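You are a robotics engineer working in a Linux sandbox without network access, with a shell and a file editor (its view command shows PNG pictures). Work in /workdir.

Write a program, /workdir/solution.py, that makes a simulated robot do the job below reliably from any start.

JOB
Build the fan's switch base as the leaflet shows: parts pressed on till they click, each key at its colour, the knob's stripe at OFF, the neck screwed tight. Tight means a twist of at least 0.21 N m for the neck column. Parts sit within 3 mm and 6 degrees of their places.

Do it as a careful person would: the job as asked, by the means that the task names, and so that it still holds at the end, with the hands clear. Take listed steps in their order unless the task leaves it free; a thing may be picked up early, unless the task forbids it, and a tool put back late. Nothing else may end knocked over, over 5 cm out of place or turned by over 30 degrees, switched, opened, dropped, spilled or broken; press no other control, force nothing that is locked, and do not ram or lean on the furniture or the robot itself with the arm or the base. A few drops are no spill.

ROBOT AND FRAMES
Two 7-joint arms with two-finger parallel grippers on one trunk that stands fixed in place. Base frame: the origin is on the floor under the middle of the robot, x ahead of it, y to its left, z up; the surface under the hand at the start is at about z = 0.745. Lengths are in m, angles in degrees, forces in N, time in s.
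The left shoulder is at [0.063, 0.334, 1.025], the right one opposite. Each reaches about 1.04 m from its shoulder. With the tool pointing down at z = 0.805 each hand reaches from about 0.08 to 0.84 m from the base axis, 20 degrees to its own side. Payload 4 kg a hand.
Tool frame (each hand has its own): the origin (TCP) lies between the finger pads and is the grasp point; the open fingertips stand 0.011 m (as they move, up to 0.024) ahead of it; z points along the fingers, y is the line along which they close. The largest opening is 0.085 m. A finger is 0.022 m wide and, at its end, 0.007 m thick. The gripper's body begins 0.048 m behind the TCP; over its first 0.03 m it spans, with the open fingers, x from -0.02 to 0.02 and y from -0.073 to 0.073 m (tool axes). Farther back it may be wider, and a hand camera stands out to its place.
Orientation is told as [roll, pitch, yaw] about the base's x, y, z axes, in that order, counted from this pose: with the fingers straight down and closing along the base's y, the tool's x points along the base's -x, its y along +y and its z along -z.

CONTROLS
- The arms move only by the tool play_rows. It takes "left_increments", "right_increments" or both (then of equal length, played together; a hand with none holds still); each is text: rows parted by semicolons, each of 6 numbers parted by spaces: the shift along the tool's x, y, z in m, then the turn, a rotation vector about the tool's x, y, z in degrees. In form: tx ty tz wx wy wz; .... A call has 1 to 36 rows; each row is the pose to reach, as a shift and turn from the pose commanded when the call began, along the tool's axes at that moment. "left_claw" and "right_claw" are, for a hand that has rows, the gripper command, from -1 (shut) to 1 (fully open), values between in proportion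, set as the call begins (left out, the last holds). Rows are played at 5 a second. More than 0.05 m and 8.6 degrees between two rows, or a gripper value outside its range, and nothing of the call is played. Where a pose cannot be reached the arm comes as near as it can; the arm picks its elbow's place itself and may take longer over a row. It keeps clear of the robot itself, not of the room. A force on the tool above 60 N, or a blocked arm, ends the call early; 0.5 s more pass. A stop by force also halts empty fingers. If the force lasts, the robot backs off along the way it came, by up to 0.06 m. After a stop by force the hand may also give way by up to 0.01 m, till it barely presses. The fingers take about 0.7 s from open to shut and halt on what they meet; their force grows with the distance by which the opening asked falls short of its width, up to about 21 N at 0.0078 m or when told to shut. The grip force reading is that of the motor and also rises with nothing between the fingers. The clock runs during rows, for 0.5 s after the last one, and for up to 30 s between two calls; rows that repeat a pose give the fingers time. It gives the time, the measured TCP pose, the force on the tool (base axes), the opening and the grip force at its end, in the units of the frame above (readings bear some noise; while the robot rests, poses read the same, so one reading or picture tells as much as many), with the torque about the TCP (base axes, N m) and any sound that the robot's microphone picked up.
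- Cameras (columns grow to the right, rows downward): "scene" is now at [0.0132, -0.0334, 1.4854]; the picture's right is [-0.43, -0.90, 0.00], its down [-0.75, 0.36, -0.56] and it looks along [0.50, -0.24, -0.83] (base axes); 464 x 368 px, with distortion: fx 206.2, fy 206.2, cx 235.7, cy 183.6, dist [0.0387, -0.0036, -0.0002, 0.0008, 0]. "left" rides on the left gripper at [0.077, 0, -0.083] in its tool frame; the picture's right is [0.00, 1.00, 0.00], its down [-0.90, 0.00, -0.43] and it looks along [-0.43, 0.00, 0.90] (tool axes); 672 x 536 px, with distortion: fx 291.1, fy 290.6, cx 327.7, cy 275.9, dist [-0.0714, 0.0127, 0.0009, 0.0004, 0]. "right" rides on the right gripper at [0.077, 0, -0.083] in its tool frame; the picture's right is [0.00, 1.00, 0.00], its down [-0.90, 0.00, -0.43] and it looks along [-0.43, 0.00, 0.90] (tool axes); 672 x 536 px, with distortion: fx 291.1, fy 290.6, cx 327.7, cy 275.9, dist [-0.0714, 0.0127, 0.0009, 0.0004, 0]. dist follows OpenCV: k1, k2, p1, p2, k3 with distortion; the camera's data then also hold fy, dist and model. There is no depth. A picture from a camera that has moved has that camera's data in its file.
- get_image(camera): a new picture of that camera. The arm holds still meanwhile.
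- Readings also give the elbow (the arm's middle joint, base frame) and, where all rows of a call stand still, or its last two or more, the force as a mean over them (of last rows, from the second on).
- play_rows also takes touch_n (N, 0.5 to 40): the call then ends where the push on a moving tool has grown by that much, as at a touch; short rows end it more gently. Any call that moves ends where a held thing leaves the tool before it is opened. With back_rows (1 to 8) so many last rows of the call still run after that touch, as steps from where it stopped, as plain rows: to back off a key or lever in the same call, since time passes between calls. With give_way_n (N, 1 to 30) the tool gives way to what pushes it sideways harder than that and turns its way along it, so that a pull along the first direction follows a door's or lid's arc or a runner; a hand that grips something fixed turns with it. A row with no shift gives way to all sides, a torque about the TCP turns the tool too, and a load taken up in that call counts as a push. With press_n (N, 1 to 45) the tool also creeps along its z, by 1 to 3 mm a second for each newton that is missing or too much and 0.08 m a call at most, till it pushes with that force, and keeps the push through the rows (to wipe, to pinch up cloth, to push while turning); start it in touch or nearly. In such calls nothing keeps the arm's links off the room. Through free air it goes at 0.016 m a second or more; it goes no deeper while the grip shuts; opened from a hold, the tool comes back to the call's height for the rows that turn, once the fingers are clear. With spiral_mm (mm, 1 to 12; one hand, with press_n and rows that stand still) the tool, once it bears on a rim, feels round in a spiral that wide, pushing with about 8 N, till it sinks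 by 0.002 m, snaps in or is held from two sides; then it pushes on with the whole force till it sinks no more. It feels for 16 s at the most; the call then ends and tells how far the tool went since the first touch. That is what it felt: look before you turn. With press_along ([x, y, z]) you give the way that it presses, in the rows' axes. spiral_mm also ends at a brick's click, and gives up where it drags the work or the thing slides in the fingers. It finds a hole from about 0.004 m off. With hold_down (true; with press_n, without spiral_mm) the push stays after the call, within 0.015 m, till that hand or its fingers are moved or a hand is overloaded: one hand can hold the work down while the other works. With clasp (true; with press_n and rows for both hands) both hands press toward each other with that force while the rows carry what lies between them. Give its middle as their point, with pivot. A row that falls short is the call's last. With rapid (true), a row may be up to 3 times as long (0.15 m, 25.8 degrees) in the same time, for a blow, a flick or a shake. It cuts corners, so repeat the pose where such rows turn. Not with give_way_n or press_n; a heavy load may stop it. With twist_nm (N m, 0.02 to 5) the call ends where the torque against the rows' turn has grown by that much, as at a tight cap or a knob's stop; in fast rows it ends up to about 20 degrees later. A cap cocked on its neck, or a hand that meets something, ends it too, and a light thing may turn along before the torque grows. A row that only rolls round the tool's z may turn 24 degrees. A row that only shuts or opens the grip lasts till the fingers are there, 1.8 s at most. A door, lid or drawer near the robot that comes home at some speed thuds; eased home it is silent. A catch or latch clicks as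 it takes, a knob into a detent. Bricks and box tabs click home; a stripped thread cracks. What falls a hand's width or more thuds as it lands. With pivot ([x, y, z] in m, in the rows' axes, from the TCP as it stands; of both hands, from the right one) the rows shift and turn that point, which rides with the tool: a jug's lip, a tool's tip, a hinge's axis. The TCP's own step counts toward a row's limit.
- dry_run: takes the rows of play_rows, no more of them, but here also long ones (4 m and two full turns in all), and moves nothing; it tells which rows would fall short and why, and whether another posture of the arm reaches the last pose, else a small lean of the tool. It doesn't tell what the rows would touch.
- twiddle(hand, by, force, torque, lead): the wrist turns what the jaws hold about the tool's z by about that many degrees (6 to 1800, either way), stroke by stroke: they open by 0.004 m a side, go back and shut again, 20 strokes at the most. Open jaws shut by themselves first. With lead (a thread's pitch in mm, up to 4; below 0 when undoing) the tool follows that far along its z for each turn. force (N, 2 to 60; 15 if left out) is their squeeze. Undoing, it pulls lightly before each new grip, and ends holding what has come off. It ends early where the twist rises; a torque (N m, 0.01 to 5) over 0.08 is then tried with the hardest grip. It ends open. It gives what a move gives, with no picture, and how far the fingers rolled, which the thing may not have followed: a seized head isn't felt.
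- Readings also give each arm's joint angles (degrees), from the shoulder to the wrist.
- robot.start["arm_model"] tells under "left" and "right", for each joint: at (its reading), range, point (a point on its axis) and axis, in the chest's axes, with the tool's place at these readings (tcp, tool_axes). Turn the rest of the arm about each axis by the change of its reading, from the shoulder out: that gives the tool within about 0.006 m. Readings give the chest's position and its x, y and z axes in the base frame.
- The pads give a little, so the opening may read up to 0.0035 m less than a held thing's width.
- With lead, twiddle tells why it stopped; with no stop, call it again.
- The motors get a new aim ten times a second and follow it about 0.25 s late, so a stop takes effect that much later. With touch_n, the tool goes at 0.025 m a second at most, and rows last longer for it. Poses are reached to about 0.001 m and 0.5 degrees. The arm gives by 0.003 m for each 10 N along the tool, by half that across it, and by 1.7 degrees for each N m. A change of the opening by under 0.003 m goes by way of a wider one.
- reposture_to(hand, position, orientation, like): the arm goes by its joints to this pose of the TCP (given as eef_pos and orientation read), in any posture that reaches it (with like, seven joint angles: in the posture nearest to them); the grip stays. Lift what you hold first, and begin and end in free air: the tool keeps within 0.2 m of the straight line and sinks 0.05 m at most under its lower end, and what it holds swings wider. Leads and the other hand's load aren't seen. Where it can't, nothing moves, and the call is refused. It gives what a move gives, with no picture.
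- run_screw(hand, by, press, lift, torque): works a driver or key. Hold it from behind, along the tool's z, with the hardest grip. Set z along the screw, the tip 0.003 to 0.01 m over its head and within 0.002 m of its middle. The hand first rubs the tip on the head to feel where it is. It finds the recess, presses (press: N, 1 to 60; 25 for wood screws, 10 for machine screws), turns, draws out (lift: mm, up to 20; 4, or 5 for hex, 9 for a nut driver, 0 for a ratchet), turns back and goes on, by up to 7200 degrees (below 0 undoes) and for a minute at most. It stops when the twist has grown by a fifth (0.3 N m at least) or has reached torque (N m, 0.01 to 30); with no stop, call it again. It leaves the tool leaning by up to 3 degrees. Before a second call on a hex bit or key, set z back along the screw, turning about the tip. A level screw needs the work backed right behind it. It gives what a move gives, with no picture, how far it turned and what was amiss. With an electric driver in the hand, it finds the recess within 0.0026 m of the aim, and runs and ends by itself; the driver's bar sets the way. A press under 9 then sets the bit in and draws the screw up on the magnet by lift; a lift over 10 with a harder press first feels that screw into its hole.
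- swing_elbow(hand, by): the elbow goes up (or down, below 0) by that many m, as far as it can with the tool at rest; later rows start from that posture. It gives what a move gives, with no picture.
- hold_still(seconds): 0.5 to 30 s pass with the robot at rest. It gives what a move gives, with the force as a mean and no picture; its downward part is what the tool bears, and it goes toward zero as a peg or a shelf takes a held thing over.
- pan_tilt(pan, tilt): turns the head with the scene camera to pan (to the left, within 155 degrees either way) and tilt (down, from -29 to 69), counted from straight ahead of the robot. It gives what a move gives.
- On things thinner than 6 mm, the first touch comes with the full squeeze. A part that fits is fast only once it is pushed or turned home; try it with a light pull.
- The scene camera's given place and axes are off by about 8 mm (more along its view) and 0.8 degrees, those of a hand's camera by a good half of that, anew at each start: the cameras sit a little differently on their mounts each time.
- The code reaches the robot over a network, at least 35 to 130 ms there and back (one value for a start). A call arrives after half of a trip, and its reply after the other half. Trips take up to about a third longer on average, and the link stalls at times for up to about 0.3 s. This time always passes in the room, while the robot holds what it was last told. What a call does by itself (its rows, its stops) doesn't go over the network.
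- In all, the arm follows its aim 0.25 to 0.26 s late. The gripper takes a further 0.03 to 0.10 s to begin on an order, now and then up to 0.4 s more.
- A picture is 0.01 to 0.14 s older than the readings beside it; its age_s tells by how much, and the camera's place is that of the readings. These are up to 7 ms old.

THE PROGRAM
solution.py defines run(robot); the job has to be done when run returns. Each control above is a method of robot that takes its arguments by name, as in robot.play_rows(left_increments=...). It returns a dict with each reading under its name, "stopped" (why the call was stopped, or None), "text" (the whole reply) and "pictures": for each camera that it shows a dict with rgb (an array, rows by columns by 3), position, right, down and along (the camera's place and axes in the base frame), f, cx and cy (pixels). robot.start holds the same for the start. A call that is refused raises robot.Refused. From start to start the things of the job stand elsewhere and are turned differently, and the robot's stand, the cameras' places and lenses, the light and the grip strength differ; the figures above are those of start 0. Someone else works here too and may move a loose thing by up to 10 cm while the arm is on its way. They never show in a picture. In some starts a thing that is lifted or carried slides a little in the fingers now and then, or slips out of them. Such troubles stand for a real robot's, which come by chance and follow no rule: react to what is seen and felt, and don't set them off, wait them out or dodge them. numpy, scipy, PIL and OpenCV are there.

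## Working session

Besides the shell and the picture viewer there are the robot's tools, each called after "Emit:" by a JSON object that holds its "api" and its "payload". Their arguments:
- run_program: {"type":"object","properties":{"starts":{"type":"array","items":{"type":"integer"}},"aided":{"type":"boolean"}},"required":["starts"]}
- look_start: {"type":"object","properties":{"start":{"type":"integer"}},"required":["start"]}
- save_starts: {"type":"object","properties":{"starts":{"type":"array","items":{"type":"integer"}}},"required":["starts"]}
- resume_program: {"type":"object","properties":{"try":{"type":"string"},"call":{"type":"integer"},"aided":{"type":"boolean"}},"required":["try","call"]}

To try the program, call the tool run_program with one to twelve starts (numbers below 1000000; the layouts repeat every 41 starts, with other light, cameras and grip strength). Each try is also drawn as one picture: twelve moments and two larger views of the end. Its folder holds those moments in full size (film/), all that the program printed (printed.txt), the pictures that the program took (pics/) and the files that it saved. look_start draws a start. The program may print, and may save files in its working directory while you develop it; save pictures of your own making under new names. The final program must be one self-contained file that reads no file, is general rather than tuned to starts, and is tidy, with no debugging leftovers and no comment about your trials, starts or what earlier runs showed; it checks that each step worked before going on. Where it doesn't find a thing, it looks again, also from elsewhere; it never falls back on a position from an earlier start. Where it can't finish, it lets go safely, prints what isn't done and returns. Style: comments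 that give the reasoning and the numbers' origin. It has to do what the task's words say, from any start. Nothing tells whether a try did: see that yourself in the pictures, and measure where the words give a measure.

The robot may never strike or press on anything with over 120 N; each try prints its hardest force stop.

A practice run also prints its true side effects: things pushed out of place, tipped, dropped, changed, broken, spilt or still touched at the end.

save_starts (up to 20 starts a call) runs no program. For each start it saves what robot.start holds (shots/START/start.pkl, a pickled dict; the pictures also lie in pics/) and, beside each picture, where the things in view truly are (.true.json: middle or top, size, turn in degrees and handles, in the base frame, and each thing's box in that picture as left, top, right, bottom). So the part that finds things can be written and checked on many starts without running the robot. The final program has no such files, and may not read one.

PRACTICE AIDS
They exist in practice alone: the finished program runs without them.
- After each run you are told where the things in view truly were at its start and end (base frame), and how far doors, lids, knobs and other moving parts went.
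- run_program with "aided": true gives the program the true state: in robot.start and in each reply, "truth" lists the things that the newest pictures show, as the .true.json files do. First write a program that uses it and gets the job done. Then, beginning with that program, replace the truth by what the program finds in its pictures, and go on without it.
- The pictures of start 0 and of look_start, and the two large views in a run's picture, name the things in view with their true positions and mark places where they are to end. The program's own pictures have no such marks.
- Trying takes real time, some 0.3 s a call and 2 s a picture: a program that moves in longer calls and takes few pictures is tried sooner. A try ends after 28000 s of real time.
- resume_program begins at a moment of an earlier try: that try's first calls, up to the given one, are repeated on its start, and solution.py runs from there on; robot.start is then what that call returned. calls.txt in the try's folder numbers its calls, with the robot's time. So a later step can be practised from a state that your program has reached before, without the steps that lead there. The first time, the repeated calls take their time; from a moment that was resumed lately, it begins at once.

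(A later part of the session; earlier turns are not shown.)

Emit:
{"api": "run_program", "payload": {"starts": [124,89,105,107,109,118,114,94,90,97,115,120]}}

```text
start 124: the program ran to its end; ended at 671 s after 281 calls; force stops 0; side effects: none; picture: runs/039_start124/film.png
truly, at the start (base frame, m): iron ballast weight middle [0.641, -0.001, 0.765], turned -9.0 degrees; top panel middle [0.711, -0.545, 0.764], turned -90.0 degrees; capacitor middle [0.631, -0.135, 0.766], turned -7.0 degrees; key switch block middle [0.49, -0.303, 0.771], turned 3.0 degrees; clockwork timer middle [0.815, -0.015, 0.772], turned -132.0 degrees; neck column middle [0.468, -0.056, 0.76], turned -90.0 degrees; speed key middle [0.545, -0.561, 0.761], turned 89.0 degrees; speed key middle [0.51, -0.353, 0.757], turned 164.0 degrees; speed key middle [0.525, -0.631, 0.761], turned -35.0 degrees; speed key middle [0.514, -0.509, 0.757], turned 7.0 degrees; timer knob middle [0.621, -0.088, 0.762], turned 35.0 degrees; lamp lens middle [0.573, 0.008, 0.761], turned -118.0 degrees; desk fan foot middle [0.663, -0.33, 0.785], turned -90.0 degrees; switch parts board middle [0.663, -0.33, 0.749], turned -90.0 degrees; yellow t-shirt middle [0.611, 0.208, 0.777], its own corners (two of the hem, then the upper outer ends) [[0.59, 0.265, 0.746], [0.637, 0.215, 0.746], [0.601, 0.102, 0.749], [0.575, 0.18, 0.746]], the middle of its top edge [0.578, 0.193, 0.804], 18% lying open
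truly, at the end (base frame, m): iron ballast weight middle [0.689, -0.284, 0.775], turned -89.0 degrees; top panel middle [0.663, -0.33, 0.794], turned -90.0 degrees; capacitor middle [0.661, -0.33, 0.776], turned -90.0 degrees; key switch block middle [0.621, -0.33, 0.785], turned -90.0 degrees; clockwork timer middle [0.683, -0.382, 0.785], turned -90.0 degrees; neck column middle [0.703, -0.33, 0.847], turned -176.0 degrees; speed key middle [0.618, -0.287, 0.805], turned 90.0 degrees; speed key middle [0.618, -0.316, 0.805], turned 90.0 degrees; speed key middle [0.618, -0.345, 0.805], turned -90.0 degrees; speed key middle [0.618, -0.374, 0.805], turned -90.0 degrees; timer knob middle [0.683, -0.386, 0.804], turned -90.0 degrees; lamp lens middle [0.683, -0.278, 0.801], turned -137.0 degrees; desk fan foot middle [0.663, -0.33, 0.785], turned -90.0 degrees; switch parts board middle [0.663, -0.33, 0.749], turned -90.0 degrees
The switch base is built.

start 89: the program ran to its end; ended at 660 s after 301 calls; force stops 0; side effects: none; picture: runs/039_start89/film.png
truly, at the start (base frame, m): iron ballast weight middle [0.476, -0.27, 0.765], turned 1.0 degrees; top panel middle [0.661, -0.495, 0.764], turned -90.0 degrees; capacitor middle [0.728, 0.026, 0.766], turned 138.0 degrees; key switch block middle [0.638, 0.061, 0.774], turned -85.0 degrees; clockwork timer middle [0.832, -0.014, 0.765], turned 62.0 degrees; neck column middle [0.576, 0.151, 0.763], turned -178.0 degrees; speed key middle [0.54, -0.543, 0.761], turned -135.0 degrees; speed key middle [0.467, -0.458, 0.758], turned 85.0 degrees; speed key middle [0.373, -0.454, 0.752], turned -139.0 degrees; speed key middle [0.523, -0.475, 0.761], turned -90.0 degrees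; timer knob middle [0.62, -0.151, 0.762], turned -13.0 degrees; lamp lens middle [0.666, -0.063, 0.761], turned 60.0 degrees; desk fan foot middle [0.613, -0.28, 0.785], turned -90.0 degrees; yellow t-shirt middle [0.561, 0.259, 0.777], its own corners (two of the hem, then the upper outer ends) [[0.54, 0.315, 0.746], [0.587, 0.265, 0.746], [0.552, 0.156, 0.748], [0.525, 0.23, 0.746]], the middle of its top edge [0.528, 0.244, 0.804], 17% lying open; switch parts board middle [0.613, -0.28, 0.749], turned -90.0 degrees
truly, at the end (base frame, m): iron ballast weight middle [0.64, -0.234, 0.775], turned -90.0 degrees; top panel middle [0.614, -0.279, 0.794], turned -90.0 degrees; capacitor middle [0.612, -0.28, 0.776], turned 90.0 degrees; key switch block middle [0.571, -0.28, 0.785], turned -90.0 degrees; clockwork timer middle [0.634, -0.332, 0.785], turned -89.0 degrees; neck column middle [0.653, -0.28, 0.847], turned 168.0 degrees; speed key middle [0.568, -0.236, 0.805], turned -90.0 degrees; speed key middle [0.568, -0.265, 0.805], turned 90.0 degrees; speed key middle [0.568, -0.294, 0.805], turned -90.0 degrees; speed key middle [0.568, -0.323, 0.805], turned -90.0 degrees; timer knob middle [0.634, -0.336, 0.805], turned -90.0 degrees; lamp lens middle [0.634, -0.227, 0.801], turned 30.0 degrees; desk fan foot middle [0.613, -0.28, 0.785], turned -90.0 degrees; switch parts board middle [0.613, -0.28, 0.749], turned -90.0 degrees; yellow t-shirt middle [0.561, 0.258, 0.777], its own corners (two of the hem, then the upper outer ends) [[0.54, 0.315, 0.746], [0.587, 0.265, 0.746], [0.553, 0.154, 0.748], [0.525, 0.23, 0.746]], the middle of its top edge [0.528, 0.244, 0.804], 18% lying open
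timer: no way to take the timer
timer: it is no longer where it was
The switch base is built.

start 105: the program ran to its end; ended at 646 s after 280 calls; force stops 0; side effects: none; picture: runs/039_start105/film.png
truly, at the start (base frame, m): iron ballast weight middle [0.521, -0.439, 0.756], turned 160.0 degrees; top panel middle [0.761, -0.595, 0.764], turned -90.0 degrees; capacitor middle [0.897, -0.138, 0.757], turned -41.0 degrees; key switch block middle [0.693, -0.099, 0.774], turned 119.0 degrees; clockwork timer middle [0.808, -0.136, 0.774], turned 19.0 degrees; neck column middle [0.507, -0.079, 0.787], turned 92.0 degrees; speed key middle [0.517, -0.632, 0.752], turned 87.0 degrees; speed key middle [0.587, -0.503, 0.761], turned -30.0 degrees; speed key middle [0.566, -0.701, 0.759], turned -70.0 degrees; speed key middle [0.647, -0.59, 0.761], turned -146.0 degrees; timer knob middle [0.654, -0.253, 0.762], turned -118.0 degrees; lamp lens middle [0.552, -0.244, 0.752], turned -38.0 degrees; yellow t-shirt middle [0.661, 0.158, 0.777], its own corners (two of the hem, then the upper outer ends) [[0.64, 0.215, 0.746], [0.687, 0.165, 0.746], [0.651, 0.052, 0.749], [0.625, 0.13, 0.746]], the middle of its top edge [0.628, 0.143, 0.804], 18% lying open
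truly, at the end (base frame, m): iron ballast weight middle [0.739, -0.334, 0.775], turned 90.0 degrees; top panel middle [0.714, -0.38, 0.794], turned -90.0 degrees; capacitor middle [0.712, -0.38, 0.777], turned -90.0 degrees; key switch block middle [0.671, -0.38, 0.785], turned -90.0 degrees; clockwork timer middle [0.733, -0.432, 0.785], turned -90.0 degrees; neck column middle [0.753, -0.38, 0.847], turned 57.0 degrees; speed key middle [0.668, -0.337, 0.805], turned 90.0 degrees; speed key middle [0.668, -0.366, 0.805], turned -90.0 degrees; speed key middle [0.668, -0.395, 0.805], turned -90.0 degrees; speed key middle [0.668, -0.424, 0.805], turned -90.0 degrees; timer knob middle [0.734, -0.436, 0.804], turned -90.0 degrees; lamp lens middle [0.734, -0.328, 0.801], turned -52.0 degrees; desk fan foot middle [0.713, -0.38, 0.785], turned -90.0 degrees; switch parts board middle [0.713, -0.38, 0.749], turned -90.0 degrees
The switch base is built.

start 107: the program ran to its end; ended at 661 s after 289 calls; force stops 0; side effects: none; picture: runs/039_start107/film.png
truly, at the start (base frame, m): iron ballast weight middle [0.508, -0.071, 0.762], turned 163.0 degrees; top panel middle [0.711, -0.495, 0.764], turned -90.0 degrees; capacitor middle [0.709, -0.136, 0.766], turned -41.0 degrees; key switch block middle [0.884, 0.024, 0.765], turned -103.0 degrees; clockwork timer middle [0.615, 0.017, 0.774], turned -13.0 degrees; neck column middle [0.672, 0.143, 0.76], turned -170.0 degrees; speed key middle [0.46, -0.489, 0.752], turned 31.0 degrees; speed key middle [0.516, -0.352, 0.758], turned 171.0 degrees; speed key middle [0.546, -0.567, 0.761], turned -56.0 degrees; speed key middle [0.541, -0.509, 0.761], turned -170.0 degrees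; timer knob middle [0.474, -0.192, 0.753], turned 110.0 degrees; lamp lens middle [0.685, 0.023, 0.761], turned -104.0 degrees
truly, at the end (base frame, m): iron ballast weight middle [0.689, -0.234, 0.775], turned 91.0 degrees; top panel middle [0.663, -0.28, 0.794], turned -90.0 degrees; capacitor middle [0.661, -0.28, 0.776], turned -90.0 degrees; key switch block middle [0.621, -0.28, 0.785], turned -90.0 degrees; clockwork timer middle [0.684, -0.332, 0.785], turned -90.0 degrees; neck column middle [0.703, -0.28, 0.847], turned 124.0 degrees; speed key middle [0.618, -0.237, 0.805], turned 91.0 degrees; speed key middle [0.618, -0.266, 0.805], turned 90.0 degrees; speed key middle [0.618, -0.295, 0.805], turned -90.0 degrees; speed key middle [0.618, -0.324, 0.805], turned -90.0 degrees; timer knob middle [0.684, -0.336, 0.804], turned -90.0 degrees; lamp lens middle [0.683, -0.228, 0.801], turned -104.0 degrees; desk fan foot middle [0.663, -0.28, 0.785], turned -90.0 degrees; switch parts board middle [0.663, -0.28, 0.749], turned -90.0 degrees
The switch base is built.

start 109: the program ran to its end; ended at 733 s after 316 calls; force stops 0; side effects: none; picture: runs/039_start109/film.png
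truly, at the start (base frame, m): iron ballast weight middle [0.864, -0.005, 0.762], turned 170.0 degrees; top panel middle [0.761, -0.495, 0.764], turned -90.0 degrees; capacitor middle [0.675, 0.076, 0.766], turned -68.0 degrees; key switch block middle [0.634, -0.139, 0.774], turned 23.0 degrees; clockwork timer middle [0.694, -0.061, 0.774], turned 61.0 degrees; neck column middle [0.598, 0.025, 0.796], turned 125.0 degrees; speed key middle [0.628, -0.576, 0.761], turned 95.0 degrees; speed key middle [0.51, -0.353, 0.752], turned -2.0 degrees; speed key middle [0.685, -0.65, 0.757], turned -99.0 degrees; speed key middle [0.463, -0.421, 0.752], turned 134.0 degrees; timer knob middle [0.758, -0.062, 0.762], turned 49.0 degrees; lamp lens middle [0.576, -0.046, 0.761], turned -114.0 degrees; desk fan foot middle [0.713, -0.28, 0.785], turned -90.0 degrees; yellow t-shirt middle [0.661, 0.258, 0.777], its own corners (two of the hem, then the upper outer ends) [[0.64, 0.315, 0.746], [0.687, 0.265, 0.746], [0.651, 0.152, 0.749], [0.625, 0.23, 0.746]], the middle of its top edge [0.628, 0.243, 0.804], 18% lying open; switch parts board middle [0.713, -0.28, 0.749], turned -90.0 degrees
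truly, at the end (base frame, m): iron ballast weight middle [0.739, -0.235, 0.775], turned 90.0 degrees; top panel middle [0.714, -0.28, 0.794], turned -90.0 degrees; capacitor middle [0.711, -0.28, 0.776], turned -90.0 degrees; key switch block middle [0.671, -0.28, 0.785], turned -90.0 degrees; clockwork timer middle [0.734, -0.332, 0.786], turned -90.0 degrees; neck column middle [0.753, -0.28, 0.847], turned 99.0 degrees; speed key middle [0.668, -0.237, 0.805], turned 90.0 degrees; speed key middle [0.668, -0.266, 0.805], turned 90.0 degrees; speed key middle [0.668, -0.295, 0.805], turned -90.0 degrees; speed key middle [0.668, -0.324, 0.805], turned 90.0 degrees; timer knob middle [0.734, -0.336, 0.805], turned -91.0 degrees; lamp lens middle [0.734, -0.228, 0.801], turned -152.0 degrees; desk fan foot middle [0.713, -0.28, 0.785], turned -90.0 degrees; switch parts board middle [0.713, -0.28, 0.749], turned -90.0 degrees
panel: it slipped out of the fingers
The switch base is built.

start 118: the program ran to its end; ended at 750 s after 331 calls; force stops 0; side effects: none; picture: runs/039_start118/film.png
truly, at the start (base frame, m): iron ballast weight middle [0.538, -0.332, 0.761], turned -123.0 degrees; top panel middle [0.68, -0.694, 0.764], turned -90.0 degrees; capacitor middle [0.617, -0.192, 0.766], turned 167.0 degrees; key switch block middle [0.904, -0.024, 0.765], turned -106.0 degrees; clockwork timer middle [0.766, 0.028, 0.774], turned 81.0 degrees; neck column middle [0.516, -0.037, 0.76], turned 66.0 degrees; speed key middle [0.562, -0.559, 0.757], turned 92.0 degrees; speed key middle [0.601, -0.455, 0.761], turned -16.0 degrees; speed key middle [0.627, -0.576, 0.761], turned -9.0 degrees; speed key middle [0.468, -0.471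, 0.752], turned 18.0 degrees; timer knob middle [0.526, -0.102, 0.753], turned -29.0 degrees; lamp lens middle [0.651, 0.012, 0.761], turned -68.0 degrees; yellow t-shirt middle [0.661, 0.208, 0.777], its own corners (two of the hem, then the upper outer ends) [[0.64, 0.265, 0.746], [0.687, 0.215, 0.746], [0.651, 0.102, 0.749], [0.625, 0.18, 0.746]], the middle of its top edge [0.628, 0.193, 0.804], 18% lying open
truly, at the end (base frame, m): top panel middle [0.713, -0.33, 0.794], turned -90.0 degrees; key switch block middle [0.671, -0.33, 0.785], turned -90.0 degrees; clockwork timer middle [0.733, -0.382, 0.785], turned -90.0 degrees; neck column middle [0.753, -0.33, 0.847], turned 74.0 degrees; speed key middle [0.668, -0.287, 0.805], turned 90.0 degrees; speed key middle [0.668, -0.316, 0.805], turned -90.0 degrees; speed key middle [0.668, -0.345, 0.805], turned 90.0 degrees; speed key middle [0.668, -0.374, 0.805], turned 90.0 degrees; timer knob middle [0.733, -0.386, 0.804], turned -90.0 degrees; lamp lens middle [0.733, -0.278, 0.801], turned -99.0 degrees; desk fan foot middle [0.713, -0.33, 0.785], turned -90.0 degrees; switch parts board middle [0.713, -0.33, 0.749], turned -90.0 degrees
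timer: it slipped out of the fingers
panel: it slipped out of the fingers
The switch base is built.

start 114: the program ran to its end; ended at 1019 s after 512 calls; force stops 0; side effects: none; picture: runs/039_start114/film.png
truly, at the start (base frame, m): iron ballast weight middle [0.557, 0.03, 0.762], turned 63.0 degrees; top panel middle [0.761, -0.495, 0.764], turned -90.0 degrees; capacitor middle [0.748, -0.08, 0.766], turned -66.0 degrees; key switch block middle [0.522, -0.077, 0.765], turned -90.0 degrees; clockwork timer middle [0.82, -0.01, 0.774], turned -112.0 degrees; neck column middle [0.574, -0.169, 0.796], turned 158.0 degrees; speed key middle [0.634, -0.513, 0.761], turned 99.0 degrees; speed key middle [0.602, -0.379, 0.761], turned -12.0 degrees; speed key middle [0.574, -0.645, 0.758], turned 157.0 degrees; speed key middle [0.546, -0.449, 0.752], turned -99.0 degrees; timer knob middle [0.813, -0.144, 0.762], turned -169.0 degrees; lamp lens middle [0.511, -0.272, 0.752], turned 167.0 degrees; desk fan foot middle [0.713, -0.28, 0.785], turned -90.0 degrees; switch parts board middle [0.713, -0.28, 0.749], turned -90.0 degrees
truly, at the end (base frame, m): iron ballast weight middle [0.739, -0.235, 0.775], turned 90.0 degrees; top panel middle [0.712, -0.281, 0.794], turned -90.0 degrees; capacitor middle [0.71, -0.281, 0.776], turned -90.0 degrees; key switch block middle [0.67, -0.28, 0.785], turned -91.0 degrees; clockwork timer middle [0.732, -0.333, 0.785], turned -90.0 degrees; neck column middle [0.752, -0.281, 0.847], turned 142.0 degrees; speed key middle [0.667, -0.237, 0.805], turned 90.0 degrees; speed key middle [0.667, -0.266, 0.805], turned 90.0 degrees; speed key middle [0.5, -0.152, 0.752], turned 180.0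 degrees; speed key middle [0.666, -0.324, 0.805], turned -90.0 degrees; timer knob middle [0.813, -0.144, 0.762], turned -169.0 degrees; lamp lens middle [0.511, -0.272, 0.752], turned 167.0 degrees; desk fan foot middle [0.712, -0.281, 0.785], turned -90.0 degrees; switch parts board middle [0.713, -0.28, 0.749], turned -90.0 degrees
yellow key: it is no longer where it was
yellow key: it is no longer where it was
yellow key: it is no longer where it was
yellow key: it is no longer where it was
yellow key: it is no longer where it was
yellow key: it is no longer where it was
yellow key: it is no longer where it was
yellow key: it is no longer where it was
yellow key: it is no longer where it was
yellow key: it is no longer where it was
yellow key: it is no longer where it was
yellow key: it is no longer where it was
yellow key: it is no longer where it was
yellow key: it is no longer where it was
yellow key: it is no longer where it was
Stopped: the yellow key could not be fitted.
Not fitted: yellow key, knob, lens.

start 94: the program ran to its end; ended at 692 s after 341 calls; force stops 0; side effects: none; picture: runs/039_start94/film.png
truly, at the start (base frame, m): iron ballast weight middle [0.519, -0.104, 0.756], turned -27.0 degrees; top panel middle [0.761, -0.495, 0.764], turned -90.0 degrees; capacitor middle [0.913, 0.064, 0.757], turned 117.0 degrees; key switch block middle [0.622, -0.033, 0.774], turned -71.0 degrees; clockwork timer middle [0.564, -0.205, 0.773], turned 173.0 degrees; neck column middle [0.641, 0.069, 0.796], turned -146.0 degrees; speed key middle [0.575, -0.517, 0.761], turned 50.0 degrees; speed key middle [0.609, -0.422, 0.761], turned -47.0 degrees; speed key middle [0.772, -0.716, 0.752], turned -121.0 degrees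; speed key middle [0.512, -0.422, 0.752], turned -87.0 degrees; timer knob middle [0.784, -0.109, 0.762], turned -116.0 degrees; lamp lens middle [0.574, -0.267, 0.761], turned -141.0 degrees; yellow t-shirt middle [0.661, 0.258, 0.777], its own corners (two of the hem, then the upper outer ends) [[0.64, 0.315, 0.746], [0.687, 0.265, 0.746], [0.651, 0.152, 0.749], [0.625, 0.23, 0.746]], the middle of its top edge [0.628, 0.243, 0.804], 18% lying open
truly, at the end (base frame, m): iron ballast weight middle [0.739, -0.234, 0.775], turned -90.0 degrees; top panel middle [0.713, -0.28, 0.794], turned -90.0 degrees; capacitor middle [0.712, -0.28, 0.777], turned 90.0 degrees; key switch block middle [0.671, -0.28, 0.785], turned -90.0 degrees; clockwork timer middle [0.733, -0.332, 0.786], turned -90.0 degrees; neck column middle [0.753, -0.28, 0.847], turned 171.0 degrees; speed key middle [0.668, -0.236, 0.805], turned 90.0 degrees; speed key middle [0.668, -0.265, 0.805], turned -89.0 degrees; speed key middle [0.668, -0.294, 0.805], turned -90.0 degrees; speed key middle [0.668, -0.323, 0.805], turned -90.0 degrees; timer knob middle [0.733, -0.336, 0.805], turned -90.0 degrees; lamp lens middle [0.733, -0.228, 0.801], turned -135.0 degrees; desk fan foot middle [0.713, -0.28, 0.785], turned -90.0 degrees; switch parts board middle [0.713, -0.28, 0.749], turned -90.0 degrees
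The switch base is built.

start 90: the program ran to its end; ended at 733 s after 351 calls; force stops 0; side effects: none; picture: runs/039_start90/film.png
truly, at the start (base frame, m): iron ballast weight middle [0.62, -0.056, 0.765], turned 13.0 degrees; top panel middle [0.761, -0.545, 0.764], turned -90.0 degrees; capacitor middle [0.53, -0.178, 0.757], turned 179.0 degrees; key switch block middle [0.694, -0.098, 0.774], turned -100.0 degrees; clockwork timer middle [0.742, 0.026, 0.774], turned -109.0 degrees; neck column middle [0.605, 0.057, 0.787], turned -121.0 degrees; speed key middle [0.528, -0.643, 0.752], turned 119.0 degrees; speed key middle [0.612, -0.512, 0.761], turned -120.0 degrees; speed key middle [0.63, -0.694, 0.759], turned 171.0 degrees; speed key middle [0.439, -0.427, 0.752], turned -41.0 degrees; timer knob middle [0.631, -0.207, 0.762], turned 101.0 degrees; lamp lens middle [0.934, -0.084, 0.752], turned 23.0 degrees; yellow t-shirt middle [0.661, 0.208, 0.777], its own corners (two of the hem, then the upper outer ends) [[0.64, 0.265, 0.746], [0.687, 0.215, 0.746], [0.651, 0.102, 0.749], [0.625, 0.18, 0.746]], the middle of its top edge [0.628, 0.193, 0.804], 18% lying open
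truly, at the end (base frame, m): iron ballast weight middle [0.739, -0.284, 0.775], turned -90.0 degrees; top panel middle [0.713, -0.33, 0.794], turned -90.0 degrees; capacitor middle [0.712, -0.33, 0.776], turned 90.0 degrees; key switch block middle [0.671, -0.33, 0.785], turned -90.0 degrees; clockwork timer middle [0.733, -0.382, 0.785], turned -89.0 degrees; neck column middle [0.753, -0.33, 0.847], turned -146.0 degrees; speed key middle [0.668, -0.286, 0.805], turned 90.0 degrees; speed key middle [0.668, -0.315, 0.805], turned -90.0 degrees; speed key middle [0.668, -0.344, 0.805], turned -90.0 degrees; speed key middle [0.668, -0.373, 0.805], turned -90.0 degrees; timer knob middle [0.733, -0.386, 0.804], turned -89.0 degrees; lamp lens middle [0.733, -0.278, 0.801], turned -10.0 degrees; desk fan foot middle [0.713, -0.33, 0.785], turned -90.0 degrees; switch parts board middle [0.713, -0.33, 0.749], turned -90.0 degrees
neck: it slipped out of the fingers
red key: it is no longer where it was
lens: no way to take the lens
lens: no way to take the lens
lens: no way to take the lens
lens: no way to take the lens
lens: no way to take the lens
lens: no way to take the lens
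lens: no way to take the lens
lens: no way to take the lens
lens: no way to take the lens
The switch base is built.

start 97: the program ran to its end; ended at 605 s after 271 calls; force stops 0; side effects: none; picture: runs/039_start97/film.png
truly, at the start (base frame, m): iron ballast weight middle [0.451, -0.216, 0.762], turned 109.0 degrees; top panel middle [0.661, -0.595, 0.764], turned -90.0 degrees; capacitor middle [0.714, -0.027, 0.766], turned 174.0 degrees; key switch block middle [0.489, -0.055, 0.774], turned -153.0 degrees; clockwork timer middle [0.609, -0.064, 0.774], turned -128.0 degrees; neck column middle [0.812, -0.09, 0.76], turned -90.0 degrees; speed key middle [0.548, -0.615, 0.761], turned -178.0 degrees; speed key middle [0.481, -0.539, 0.761], turned 126.0 degrees; speed key middle [0.492, -0.675, 0.761], turned 102.0 degrees; speed key middle [0.357, -0.536, 0.752], turned 136.0 degrees; timer knob middle [0.691, -0.249, 0.762], turned -129.0 degrees; yellow t-shirt middle [0.561, 0.158, 0.777], its own corners (two of the hem, then the upper outer ends) [[0.54, 0.215, 0.746], [0.587, 0.165, 0.746], [0.551, 0.052, 0.749], [0.525, 0.13, 0.746]], the middle of its top edge [0.528, 0.143, 0.804], 18% lying open; desk fan foot middle [0.613, -0.38, 0.785], turned -90.0 degrees; switch parts board middle [0.613, -0.38, 0.749], turned -90.0 degrees
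truly, at the end (base frame, m): top panel middle [0.613, -0.381, 0.794], turned -90.0 degrees; capacitor middle [0.61, -0.38, 0.776], turned 90.0 degrees; key switch block middle [0.57, -0.38, 0.785], turned -90.0 degrees; clockwork timer middle [0.632, -0.432, 0.785], turned -90.0 degrees; neck column middle [0.652, -0.38, 0.847], turned -49.0 degrees; speed key middle [0.567, -0.337, 0.805], turned -90.0 degrees; speed key middle [0.567, -0.366, 0.805], turned 90.0 degrees; speed key middle [0.567, -0.395, 0.805], turned 90.0 degrees; speed key middle [0.567, -0.424, 0.805], turned 90.0 degrees; timer knob middle [0.632, -0.436, 0.804], turned -90.0 degrees; lamp lens middle [0.632, -0.328, 0.801], turned 158.0 degrees; desk fan foot middle [0.612, -0.38, 0.785], turned -90.0 degrees; switch parts board middle [0.613, -0.38, 0.749], turned -90.0 degrees
truly, parts that move: white mailer left outer wall turns from 90 (shut) to 0 (open) degrees: -0 at the start, -0 to -0 on the way, -0 at the end
The switch base is built.

start 115: the program ran to its end; ended at 586 s after 255 calls; force stops 0; side effects: none; picture: runs/039_start115/film.png
truly, at the start (base frame, m): iron ballast weight middle [0.484, -0.232, 0.765], turned 174.0 degrees; top panel middle [0.661, -0.495, 0.764], turned -90.0 degrees; capacitor middle [0.719, -0.303, 0.766], turned 89.0 degrees; key switch block middle [0.542, 0.06, 0.774], turned -114.0 degrees; clockwork timer middle [0.606, -0.137, 0.774], turned -87.0 degrees; neck column middle [0.579, -0.068, 0.796], turned 146.0 degrees; speed key middle [0.556, -0.615, 0.761], turned -111.0 degrees; speed key middle [0.379, -0.408, 0.752], turned 15.0 degrees; speed key middle [0.435, -0.673, 0.752], turned -48.0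 degrees; speed key middle [0.532, -0.507, 0.761], turned 29.0 degrees; timer knob middle [0.724, -0.212, 0.762], turned -17.0 degrees; lamp lens middle [0.724, -0.098, 0.761], turned 8.0 degrees; desk fan foot middle [0.613, -0.28, 0.785], turned -90.0 degrees; switch parts board middle [0.613, -0.28, 0.749], turned -90.0 degrees; yellow t-shirt middle [0.561, 0.258, 0.777], its own corners (two of the hem, then the upper outer ends) [[0.54, 0.315, 0.746], [0.587, 0.265, 0.746], [0.551, 0.152, 0.749], [0.525, 0.23, 0.746]], the middle of its top edge [0.528, 0.243, 0.804], 18% lying open
truly, at the end (base frame, m): iron ballast weight middle [0.639, -0.235, 0.775], turned 90.0 degrees; top panel middle [0.613, -0.28, 0.794], turned -90.0 degrees; key switch block middle [0.571, -0.28, 0.785], turned -90.0 degrees; clockwork timer middle [0.633, -0.332, 0.785], turned -90.0 degrees; neck column middle [0.653, -0.28, 0.847], turned 105.0 degrees; speed key middle [0.568, -0.237, 0.805], turned -90.0 degrees; speed key middle [0.568, -0.266, 0.805], turned 90.0 degrees; speed key middle [0.568, -0.295, 0.805], turned -90.0 degrees; speed key middle [0.568, -0.324, 0.805], turned 90.0 degrees; timer knob middle [0.633, -0.336, 0.804], turned -92.0 degrees; lamp lens middle [0.634, -0.228, 0.801], turned -3.0 degrees; desk fan foot middle [0.613, -0.28, 0.785], turned -90.0 degrees; switch parts board middle [0.613, -0.28, 0.749], turned -90.0 degrees; yellow t-shirt middle [0.561, 0.258, 0.777], its own corners (two of the hem, then the upper outer ends) [[0.54, 0.315, 0.746], [0.587, 0.265, 0.746], [0.551, 0.152, 0.749], [0.525, 0.23, 0.746]], the middle of its top edge [0.528, 0.243, 0.804], 18% lying open
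The switch base is built.

start 120: the program ran to its end; ended at 629 s after 268 calls; force stops 0; side effects: none; picture: runs/039_start120/film.png
truly, at the start (base frame, m): iron ballast weight middle [0.687, -0.057, 0.765], turned 128.0 degrees; top panel middle [0.661, -0.495, 0.764], turned -90.0 degrees; capacitor middle [0.474, 0.043, 0.766], turned 56.0 degrees; key switch block middle [0.454, -0.024, 0.772], turned 174.0 degrees; clockwork timer middle [0.556, -0.044, 0.774], turned 75.0 degrees; neck column middle [0.75, 0.012, 0.796], turned -5.0 degrees; speed key middle [0.523, -0.535, 0.761], turned -90.0 degrees; speed key middle [0.421, -0.263, 0.752], turned 31.0 degrees; speed key middle [0.469, -0.563, 0.76], turned 50.0 degrees; speed key middle [0.497, -0.411, 0.761], turned 170.0 degrees; timer knob middle [0.335, -0.22, 0.753], turned 57.0 degrees; lamp lens middle [0.618, 0.015, 0.761], turned 151.0 degrees; yellow t-shirt middle [0.561, 0.258, 0.777], its own corners (two of the hem, then the upper outer ends) [[0.54, 0.315, 0.746], [0.587, 0.265, 0.746], [0.551, 0.152, 0.749], [0.525, 0.23, 0.746]], the middle of its top edge [0.528, 0.243, 0.804], 18% lying open; desk fan foot middle [0.613, -0.28, 0.785], turned -90.0 degrees
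truly, at the end (base frame, m): iron ballast weight middle [0.64, -0.234, 0.775], turned 90.0 degrees; top panel middle [0.613, -0.279, 0.794], turned -90.0 degrees; capacitor middle [0.612, -0.28, 0.777], turned 90.0 degrees; key switch block middle [0.571, -0.28, 0.785], turned -90.0 degrees; clockwork timer middle [0.633, -0.332, 0.785], turned -90.0 degrees; neck column middle [0.653, -0.28, 0.847], turned -46.0 degrees; speed key middle [0.568, -0.236, 0.805], turned -90.0 degrees; speed key middle [0.568, -0.265, 0.805], turned 90.0 degrees; speed key middle [0.568, -0.294, 0.805], turned 90.0 degrees; speed key middle [0.568, -0.323, 0.805], turned -90.0 degrees; timer knob middle [0.633, -0.336, 0.804], turned -90.0 degrees; lamp lens middle [0.634, -0.227, 0.801], turned 125.0 degrees; desk fan foot middle [0.613, -0.28, 0.785], turned -90.0 degrees; switch parts board middle [0.613, -0.28, 0.749], turned -90.0 degrees; yellow t-shirt middle [0.561, 0.258, 0.777], its own corners (two of the hem, then the upper outer ends) [[0.54, 0.315, 0.746], [0.587, 0.265, 0.746], [0.551, 0.152, 0.749], [0.525, 0.23, 0.746]], the middle of its top edge [0.528, 0.243, 0.804], 18% lying open
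The switch base is built.
```

```bash
cd /workdir; awk '/=== yellow key/{f=1} f' runs/039_start114/steps.txt | head -90 | cut -c1-200
```

```text
244   589 === yellow key
244   589  -- take
245   597   play_ x34 {'claw': 1.0} p=[ 613.  -598.   841.5] F=[-0.2  0.  -1. ] w=85.3 q6,7=45,-110 sw=-25 rk=0.25  
246   597   picture 65
246   597     search yellow key n=1 w=0.012 -> 0.93 at [ 574.4 -645.3  758.3] yaw 157.7 tilt 30
246   597    spot yellow key same=True at [ 574.3 -645.3  758.3] yaw 157.3 tilt 30
246   597    grasp UP w=23 open=39 lean=64 skew=0 cost=8.8 tip=[ 0.  11.2  8.8] room=30.0
247   599   repos x1  p=[ 613.4 -598.1  841. ] F=[-0.8 -0.4 -0.1] w=85.3 q6,7=42,-121 sw=-15 rk=0.22  
248   601   play_ x9 {'claw': -0.08235294117647063} p=[ 577.5 -642.4  809.1] F=[ 0.  -0.4  0.4] w=39.0 q6,7=61,-101 sw=-22 rk=0.25  
249   601   picture 66
249   601     search yellow key n=2 w=0.012 -> 0.91 at [ 573.6 -644.9  760.7] yaw 156.9 tilt 31
249   601    spot yellow key same=False at [ 573.5 -644.8  761.5] yaw 157.0 tilt 32
249   601    grasp UP w=23 open=39 lean=64 skew=0 cost=8.8 tip=[ 0.  11.2  8.8] room=30.0
250   603   play_ x3 {'claw': -0.08235294117647063} p=[ 573.  -642.5  811.7] F=[ 0.4 -0.1  0.1] w=39.0 q6,7=57,-102 sw=-21 rk=0.25  
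251   603   picture 67
251   603     search yellow key n=3 w=0.012 -> 0.91 at [ 573.4 -644.9  761.6] yaw 157.3 tilt 32
251   603    spot yellow key same=True at [ 573.4 -644.9  761.6] yaw 157.3 tilt 31
252   606   play_ x9 {'touch_n': 4} p=[ 574.9 -642.7  777.8] F=[-1.1  0.3  0.4] w=39.0 q6,7=53,-103 sw=-22 rk=0.25  
253   607   play_ x1 {'claw': -1.0} p=[ 575.  -642.7  777.6] F=[ 0.1 -0.2  0.3] w=22.6 q6,7=54,-103 sw=-22 rk=0.25  
254   607   picture 68
255   609   play_ x4  p=[ 574.  -641.6  804.2] F=[-0.5 -0.3  0.5] w=22.6 q6,7=56,-103 sw=-21 rk=0.25  
255   609  -- put_down
256   611   repos x1  p=[ 574.3 -641.6  804.5] F=[-0.9 -0.7 -0.9] w=22.6 q6,7=58,-111 sw=-10 rk=0.22  
257   615   play_ x16  p=[ 499.1 -141.1  799.5] F=[ 0.3 -1.   0.8] w=22.6 q6,7=98,-141 sw=-13 rk=0.26  
258   617   play_ x9 {'touch_n': 3} p=[ 499.7 -140.   775. ] F=[-0.7 -0.1 -1. ] w=22.6 q6,7=97,-142 sw=-13 rk=0.26  
259   619   play_ x16 {'touch_n': 2} p=[ 499.9 -139.7  767. ] F=[-0.1 -0.4  1. ] w=22.6 q6,7=97,-142 sw=-13 rk=0.26 TOUCH row 7  
260   620   play_ x1 {'claw': -0.1388235294117648} p=[ 499.8 -139.7  766.9] F=[0.5 0.2 0.9] w=36.3 q6,7=97,-142 sw=-13 rk=0.26  
261   621   play_ x4  p=[ 499.4 -139.   795.6] F=[-0.3 -0.3  0.1] w=36.3 q6,7=98,-141 sw=-13 rk=0.26  
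261   621  -- take
262   624   play_ x11 {'claw': 1.0} p=[448.4 -99.2 828.4] F=[ 0.3 -0.3 -0.6] w=84.9 q6,7=24,-123 sw=3 rk=0.26  
263   624   picture 69
263   624     search yellow key n=1 w=0.012 -> 0.94 at [ 499.5 -152.3  752.6] yaw -0.3 tilt 1
263   624    spot yellow key same=True at [ 499.6 -152.3  752. ] yaw 179.7 tilt 0
263   624    grasp SEAT w=28 open=44 lean=0 skew=0 cost=0.5 tip=[0.  0.  2.5] room=30.0
264   628   play_ x10 {'claw': 0.0352941176470587} p=[ 499.5 -152.4  801.4] F=[-0.1  0.   0.1] w=44.9 q6,7=46,-50 sw=24 rk=0.26  
265   628   picture 70
265   628     search yellow key n=2 w=0.012 -> 0.67 at [ 499.6 -152.3  752.2] yaw 0.0 tilt 1
265   628     search yellow key n=1 w=0.13 -> 0.38 at [ 499.1 -152.4  751.4] yaw -179.4 tilt 1
265   628    spot yellow key same=False None
265   628 !!! yellow key: it is no longer where it was
265   628  -- back_off
266   630   play_ x5  p=[ 499.6 -151.6  842. ] F=[ 0.5 -0.1 -0.1] w=44.9 q6,7=52,-48 sw=24 rk=0.26  
266   630  -- take
267   634   play_ x13 {'claw': 1.0} p=[ 430.4 -535.  1037.3] F=[-0.3  0.3  0.1] w=84.9 q6,7=76,-10 sw=15 rk=0.14  
268   634   picture 71
269   636   play_ x9 {'claw': 1.0} p=[ 476.5 -276.8 1038.4] F=[ 1.   0.3 -0.6] w=84.9 q6,7=77,-16 sw=21 rk=0.21  
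270   636   picture 72
271   638   repos x1  p=[ 476.5 -277.  1038.2] F=[ 0.5 -0.6  0.3] w=84.9 q6,7=76,-8 sw=11 rk=0.24  
272   641   play_ x9 {'claw': 1.0} p=[ 360.1  -42.3 1041.2] F=[-0.6  0.6  0.1] w=84.9 q6,7=77,-12 sw=17 rk=0.26  
273   641   picture 73
274   643   play_ x8 {'claw': 1.0} p=[ 588.1   22.1 1016.6] F=[-0.7  0.2  0.4] w=84.9 q6,7=52,-17 sw=20 rk=0.26  
275   643   picture 74
276   646   play_ x10 {'claw': 1.0} p=[ 693.9 -268.  1018.9] F=[-0.4  0.2 -0.5] w=84.9 q6,7=52,-14 sw=17 rk=0.23  
277   646   picture 75
278   649   play_ x10 {'claw': 1.0} p=[ 651.9 -574.4 1017.2] F=[0.1 0.5 0.3] w=84.9 q6,7=51,-10 sw=13 rk=0.15  
279   649   picture 76
279   649     search yellow key n=6 w=0 -> 0.90 at [ 499.9 -151.7  752.9] yaw 0.2 tilt 1
280   654   play_ x16 {'claw': 1.0} p=[ 430.  -123.9  820.3] F=[ 0.3 -0.5  0.4] w=84.9 q6,7=19,-93 sw=1 rk=0.26  
281   654   picture 77
281   654     search yellow key n=1 w=0.012 -> 0.92 at [ 499.5 -151.9  753.3] yaw -0.2 tilt 1
281   654    spot yellow key same=True at [ 499.7 -151.9  752. ] yaw -0.2 tilt 0
281   654    grasp SEAT w=28 open=44 lean=0 skew=0 cost=0.5 tip=[0.  0.  2.5] room=30.0
282   656   play_ x7 {'claw': 0.0352941176470587} p=[ 500.8 -152.3  801.9] F=[-0.1 -0.1 -0.8] w=45.1 q6,7=45,-44 sw=19 rk=0.26  
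283   656   picture 78
283   656     search yellow key n=2 w=0.012 -> 0.66 at [ 499.7 -152.   752.5] yaw -0.3 tilt 2
283   656     search yellow key n=1 w=0.13 -> 0.38 at [ 498.8 -152.3  751.1] yaw 1.4 tilt 3
283   656    spot yellow key same=False None
283   656 !!! yellow key: it is no longer where it was
283   656  -- back_off
284   659   play_ x5  p=[ 500.4 -152.3  842. ] F=[-0.5 -0.2 -0.7] w=45.1 q6,7=50,-42 sw=19 rk=0.26  
284   659  -- take
285   662   play_ x13 {'claw': 1.0} p=[ 430.6 -532.5 1039.8] F=[0.1 0.5 0.5] w=84.5 q6,7=76,-6 sw=9 rk=0.15  
286   662   picture 79
287   665   play_ x9 {'claw': 1.0} p=[ 476.2 -276.8 1042. ] F=[ 0.9  0.1 -0.4] w=84.5 q6,7=77,-12 sw=16 rk=0.23  
288   665   picture 80
289   668   play_ x9 {'claw': 1.0} p=[ 362.   -42.6 1039. ] F=[-0.9 -0.3 -0.2] w=84.5 q6,7=77,-17 sw=22 rk=0.26  
290   668   picture 81
291   669   repos x1  p=[ 362.2  -42.7 1039.8] F=[ 0.5 -0.1 -0.2] w=84.5 q6,7=76,-8 sw=12 rk=0.26  
292   672   play_ x8 {'claw': 1.0} p=[ 588.    20.3 1018. ] F=[-0.5 -0.7 -0.4] w=84.5 q6,7=50,-11 sw=14 rk=0.26  
293   672   picture 82
294   675   play_ x10 {'claw': 1.0} p=[ 693.4 -271.1 1016. ] F=[-0.4  0.   0. ] w=84.5 q6,7=50,-8 sw=10 rk=0.25  
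295   675   picture 83
296   678   play_ x10 {'claw': 1.0} p=[ 651.7 -572.6 1017.5] F=[-0.4 -0.4  0.7] w=84.5 q6,7=50,-3 sw=5 rk=0.17  
297   678   picture 84
297   678     search yellow key n=6 w=0 -> 0.93 at [ 499.7 -151.2  751.7] yaw 0.5 tilt 1
298   684   play_ x16 {'claw': 1.0} p=[ 426.1 -119.6  823.6] F=[-0.1 -0.6  0.5] w=84.5 q6,7=18,-81 sw=-3 rk=0.26  
299   684   picture 85
299   684     search yellow key n=1 w=0.012 -> 0.91 at [ 499.8 -152.3  752.5] yaw -0.1 tilt 1
299   684    spot yellow key same=True at [ 499.9 -152.3  752. ] yaw -0.4 tilt 0
299   684    grasp SEAT w=28 open=44 lean=0 skew=0 cost=0.5 tip=[0.  0.  2.5] room=30.0
```

```bash
cd /workdir; awk '/=== lens/{f=1} f' runs/039_start90/steps.txt | grep -v "search\|picture\| -- " | head -64 | cut -c1-170; echo; awk '/=== timer/{f=1} f' runs/039_start89/steps.txt | head -30 | cut -c1-170
```

```text
291   620 === lens
292   626   play_ x16 {'claw': 1.0} p=[868.  -54.3 826.7] F=[-0.1  0.2 -0.2] w=84.8 q6,7=49,-67 sw=-10 rk=0.31  
293   626    spot lens same=False at [934. -85. 753.] yaw 123.9 tilt 90
293   626 !!! lens: no way to take the lens
294   630   play_ x5  p=[867.8 -54.8 867.4] F=[-0.2  0.3  0.9] w=84.8 q6,7=53,-68 sw=-10 rk=0.31  
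295   632   play_ x4 {'claw': 1.0} p=[866.7 -55.  827.3] F=[ 0.   0.1 -0.6] w=84.8 q6,7=48,-67 sw=-10 rk=0.31  
296   632    spot lens same=True at [933.9 -85.  753. ] yaw 119.1 tilt 90
296   632 !!! lens: no way to take the lens
297   636   play_ x5  p=[867.1 -55.2 868.1] F=[-0.1  0.1 -1. ] w=84.8 q6,7=53,-68 sw=-10 rk=0.31  
298   637   play_ x4 {'claw': 1.0} p=[866.8 -54.6 827.7] F=[-0.6  1.   0.5] w=84.8 q6,7=48,-67 sw=-10 rk=0.31  
299   637    spot lens same=True at [933.8 -85.2 753. ] yaw 117.7 tilt 90
299   637 !!! lens: no way to take the lens
300   641   play_ x5  p=[866.9 -55.2 868.2] F=[-0.7 -0.4  0. ] w=84.8 q6,7=53,-68 sw=-10 rk=0.31  
301   642   play_ x5 {'claw': 1.0} p=[867.  -54.4 828.1] F=[ 0.2 -0.2  0.4] w=84.8 q6,7=48,-67 sw=-9 rk=0.31  
302   642    spot lens same=False at [932.5 -85.6 753. ] yaw 125.0 tilt 90
302   642 !!! lens: no way to take the lens
303   648   play_ x5  p=[866.6 -55.3 868. ] F=[ 0.8 -0.9  0.1] w=84.8 q6,7=53,-68 sw=-10 rk=0.31  
304   650   play_ x5 {'claw': 1.0} p=[865.7 -54.5 827.9] F=[0.3 0.1 1. ] w=84.8 q6,7=48,-67 sw=-9 rk=0.31  
305   650    spot lens same=False at [933.9 -85.  753. ] yaw 120.3 tilt 90
305   650 !!! lens: no way to take the lens
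306   654   play_ x5  p=[865.5 -54.8 866.9] F=[ 0.5  0.9 -1.6] w=84.8 q6,7=53,-68 sw=-10 rk=0.31  
307   656   play_ x4 {'claw': 1.0} p=[866.5 -54.6 827.3] F=[ 0.4 -0.4  0.4] w=84.8 q6,7=49,-67 sw=-9 rk=0.31  
308   656    spot lens same=True at [934.2 -84.9 753. ] yaw 121.0 tilt 90
308   656 !!! lens: no way to take the lens
309   660   play_ x5  p=[866.8 -54.2 868.1] F=[ 0.  -0.3 -0.4] w=84.8 q6,7=54,-69 sw=-9 rk=0.31  
310   662   play_ x4 {'claw': 1.0} p=[866.9 -54.4 826.2] F=[-0.5 -0.9 -0.5] w=84.8 q6,7=49,-67 sw=-9 rk=0.31  
311   662    spot lens same=True at [933.9 -84.8 753. ] yaw 120.9 tilt 90
311   662 !!! lens: no way to take the lens
312   667   play_ x5  p=[866.4 -54.3 867.3] F=[-0.1 -0.3 -0.2] w=84.8 q6,7=54,-69 sw=-10 rk=0.31  
313   668   play_ x4 {'claw': 1.0} p=[866.6 -53.5 826.4] F=[-0.2 -1.  -0.4] w=84.8 q6,7=49,-68 sw=-9 rk=0.31  
314   668    spot lens same=True at [933.9 -84.8 753. ] yaw 121.3 tilt 90
314   668 !!! lens: no way to take the lens
315   673   play_ x5  p=[866.5 -54.5 866.9] F=[-0.4 -1.1  0. ] w=84.8 q6,7=54,-69 sw=-9 rk=0.31  
316   675   play_ x4 {'claw': 1.0} p=[866.3 -54.5 827.1] F=[ 0.  -0.2 -0.3] w=84.8 q6,7=49,-66 sw=-11 rk=0.31  
317   675    spot lens same=False at [932.3 -86.1 753. ] yaw 122.5 tilt 90
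317   675 !!! lens: no way to take the lens
318   681   play_ x5  p=[866.7 -54.1 867.7] F=[-0.8 -0.5 -1.4] w=84.8 q6,7=53,-68 sw=-11 rk=0.31  
319   682   play_ x4 {'claw': 1.0} p=[865.2 -55.2 828. ] F=[-0.9  1.   0.4] w=84.8 q6,7=48,-66 sw=-11 rk=0.31  
320   682    spot lens same=False at [934.  -84.8 752.5] yaw 122.5 tilt 0
320   682    grasp UP w=16 open=26 lean=60 skew=0 cost=8.7 tip=[-4.6 -3.4 11.4] room=5.7
321   684   repos x1  p=[865.  -55.5 828.3] F=[-0.1 -0.4  0.2] w=84.8 q6,7=47,-71 sw=1 rk=0.31  
322   686   repos x1  p=[864.9 -55.8 828.2] F=[0.6 0.2 0.2] w=84.8 q6,7=47,-77 sw=13 rk=0.31  
323   687   repos x1  p=[865.1 -55.8 828.1] F=[1.  1.  0.4] w=84.8 q6,7=48,-81 sw=22 rk=0.31  
324   690   play_ x13 {'claw': -0.388235294117647} p=[918.9 -79.  799.8] F=[ 0.3 -0.2  0.1] w=26.6 q6,7=40,-92 sw=-17 rk=0.31  
325   690    spot lens same=True at [934.  -84.9 752.5] yaw 122.5 tilt 0
326   693   play_ x8 {'touch_n': 4} p=[919.6 -79.1 769. ] F=[ 0.5  1.1 -0.3] w=26.6 q6,7=40,-92 sw=-17 rk=0.31  
327   694   play_ x1 {'claw': -1.0} p=[919.6 -79.1 768.7] F=[ 0.2  0.6 -0.2] w=15.6 q6,7=40,-92 sw=-18 rk=0.31  
329   695   play_ x4  p=[919.2 -78.8 793.8] F=[-0.1  0.6 -0.2] w=15.6 q6,7=40,-91 sw=-17 rk=0.31  
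330   697   repos x1  p=[919.2 -79.2 793.6] F=[-0.5  0.3  0. ] w=15.6 q6,7=43,-94 sw=-7 rk=0.31  
331   700   play_ x15  p=[ 688.3 -160.3  813.1] F=[-0.4  0.   0.2] w=15.6 q6,7=44,-136 sw=-18 rk=0.31  
332   703   play_ x9 {'touch_n': 3} p=[ 687.5 -160.6  787.5] F=[ 0.3 -0.1 -0.5] w=15.6 q6,7=44,-139 sw=-18 rk=0.31  
333   705   play_ x16 {'touch_n': 2} p=[ 687.6 -160.1  777.4] F=[ 0.2 -0.5 -0.1] w=15.6 q6,7=44,-140 sw=-18 rk=0.31 TOUCH row 7  
334   706   play_ x1 {'claw': -0.30352941176470594} p=[ 687.5 -160.1  777.3] F=[-0.3 -0.4 -0.3] w=30.0 q6,7=44,-140 sw=-18 rk=0.31  
335   707   play_ x4  p=[ 688.3 -160.2  807.2] F=[-0.9  0.3  0.2] w=30.0 q6,7=45,-137 sw=-17 rk=0.31  
336   710   play_ x9 {'claw': 1.0} p=[ 648.1 -117.8  836.4] F=[ 0.3  0.3 -0.1] w=85.1 q6,7=43,-102 sw=13 rk=0.31  
337   710    spot lens same=True at [ 700.  -170.7  761.5] yaw 104.9 tilt 0
337   710    grasp SEAT w=16 open=32 lean=0 skew=0 cost=0.3 tip=[0.  0.  2.5] room=30.0
338   713   play_ x5 {'claw': -0.24705882352941178} p=[ 699.4 -170.8  811.6] F=[0.3 0.1 0.9] w=32.0 q6,7=70,-95 sw=17 rk=0.31  
339   713    spot lens same=True at [ 700.  -170.6  761.5] yaw 104.9 tilt 0
340   716   play_ x8 {'touch_n': 4} p=[ 700.  -170.7  780.9] F=[0.8 0.3 0.6] w=32.0 q6,7=67,-96 sw=18 rk=0.31  
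341   716   play_ x1 {'claw': -1.0} p=[ 700.2 -170.6  781.3] F=[ 0.1 -0.6 -0.1] w=15.6 q6,7=67,-96 sw=18 rk=0.31  
343   718   play_ x4  p=[ 699.9 -170.6  808. ] F=[-0.8 -0.5  0.5] w=15.6 q6,7=70,-96 sw=18 rk=0.31  
344   720   play_ x7  p=[ 733.6 -278.7  862. ] F=[0.2 0.  0.1] w=15.6 q6,7=81,-98 sw=18 rk=0.31  
345   722   play_ x9 {'touch_n': 3} p=[ 733.4 -277.7  836.4] F=[-1.1 -0.6 -0.1] w=15.6 q6,7=76,-99 sw=17 rk=0.31  

 84   154 === timer
 84   154  -- take
 85   157   play_ x11 {'claw': 1.0} p=[761.9   6.8 839.9] F=[0.5 0.6 0.1] w=85.0 q6,7=66,-53 sw=-4 rk=0.26  
 86   157   picture 27
 86   157     search timer n=1 w=0.012 -> 0.65 at [831.8 -13.3 765.4] yaw 61.9 tilt 2
 86   157     search timer n=1 w=0.13 -> 0.74 at [839.4  -1.6 768.1] yaw 56.3 tilt 89
 86   157    spot timer same=False at [840.3  -2.2 769. ] yaw 74.7 tilt 90
 86   157 !!! timer: no way to take the timer
 86   157  -- back_off
 87   161   play_ x5  p=[759.6   5.9 881.8] F=[-0.8  0.2  0.3] w=85.0 q6,7=71,-53 sw=-4 rk=0.26  
 87   161  -- take
 88   163   play_ x6 {'claw': 1.0} p=[762.2 -11.8 838.6] F=[-0.8 -0.2  0. ] w=85.0 q6,7=64,-22 sw=0 rk=0.26  
 89   163   picture 28
 89   163     search timer n=1 w=0.012 -> 0.73 at [825.9 -12.4 770.5] yaw 0.1 tilt 91
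 89   163    spot timer same=False at [825.8 -12.5 769. ] yaw 16.4 tilt 90
 89   163    grasp UP w=40 open=56 lean=45 skew=0 cost=7.4 tip=[ 8.5 -0.   9.1] room=13.1
 90   166   repos x1  p=[762.5 -11.9 838.9] F=[-0.2  0.5  0.6] w=85.0 q6,7=64,-26 sw=10 rk=0.26  
 91   168   play_ x9 {'claw': 0.3176470588235294} p=[821.1  -9.2 827. ] F=[ 0.1 -0.1  0.2] w=56.2 q6,7=58,-77 sw=-20 rk=0.26  
 92   168   picture 29
 92   168     search timer n=2 w=0.012 -> 0.78 at [839.7 -11.9 765.4] yaw 105.4 tilt 89
 92   168    spot timer same=False at [839.8 -11.8 765. ] yaw 105.4 tilt 90
 92   168 !!! timer: it is no longer where it was
 92   168  -- back_off
 93   170   play_ x5  p=[821.  -11.4 865.7] F=[-1.1 -0.8 -0.4] w=56.2 q6,7=61,-74 sw=-19 rk=0.26  
 93   170  -- take
 94   172   play_ x5 {'claw': 1.0} p=[750.6  19.5 813.8] F=[ 1.  -0.5 -0.4] w=85.1 q6,7=37,-75 sw=-5 rk=0.26  
 95   172   picture 30
 95   172     search timer n=1 w=0.012 -> 0.82 at [832.  -13.7 765.5] yaw 61.9 tilt 1
 95   172    spot timer same=False at [832.1 -13.6 765.3] yaw 61.7 tilt 0
 95   172    grasp UP w=48 open=64 lean=45 skew=0 cost=7.5 tip=[ 0.  -9.2  9.8] room=9.2
```

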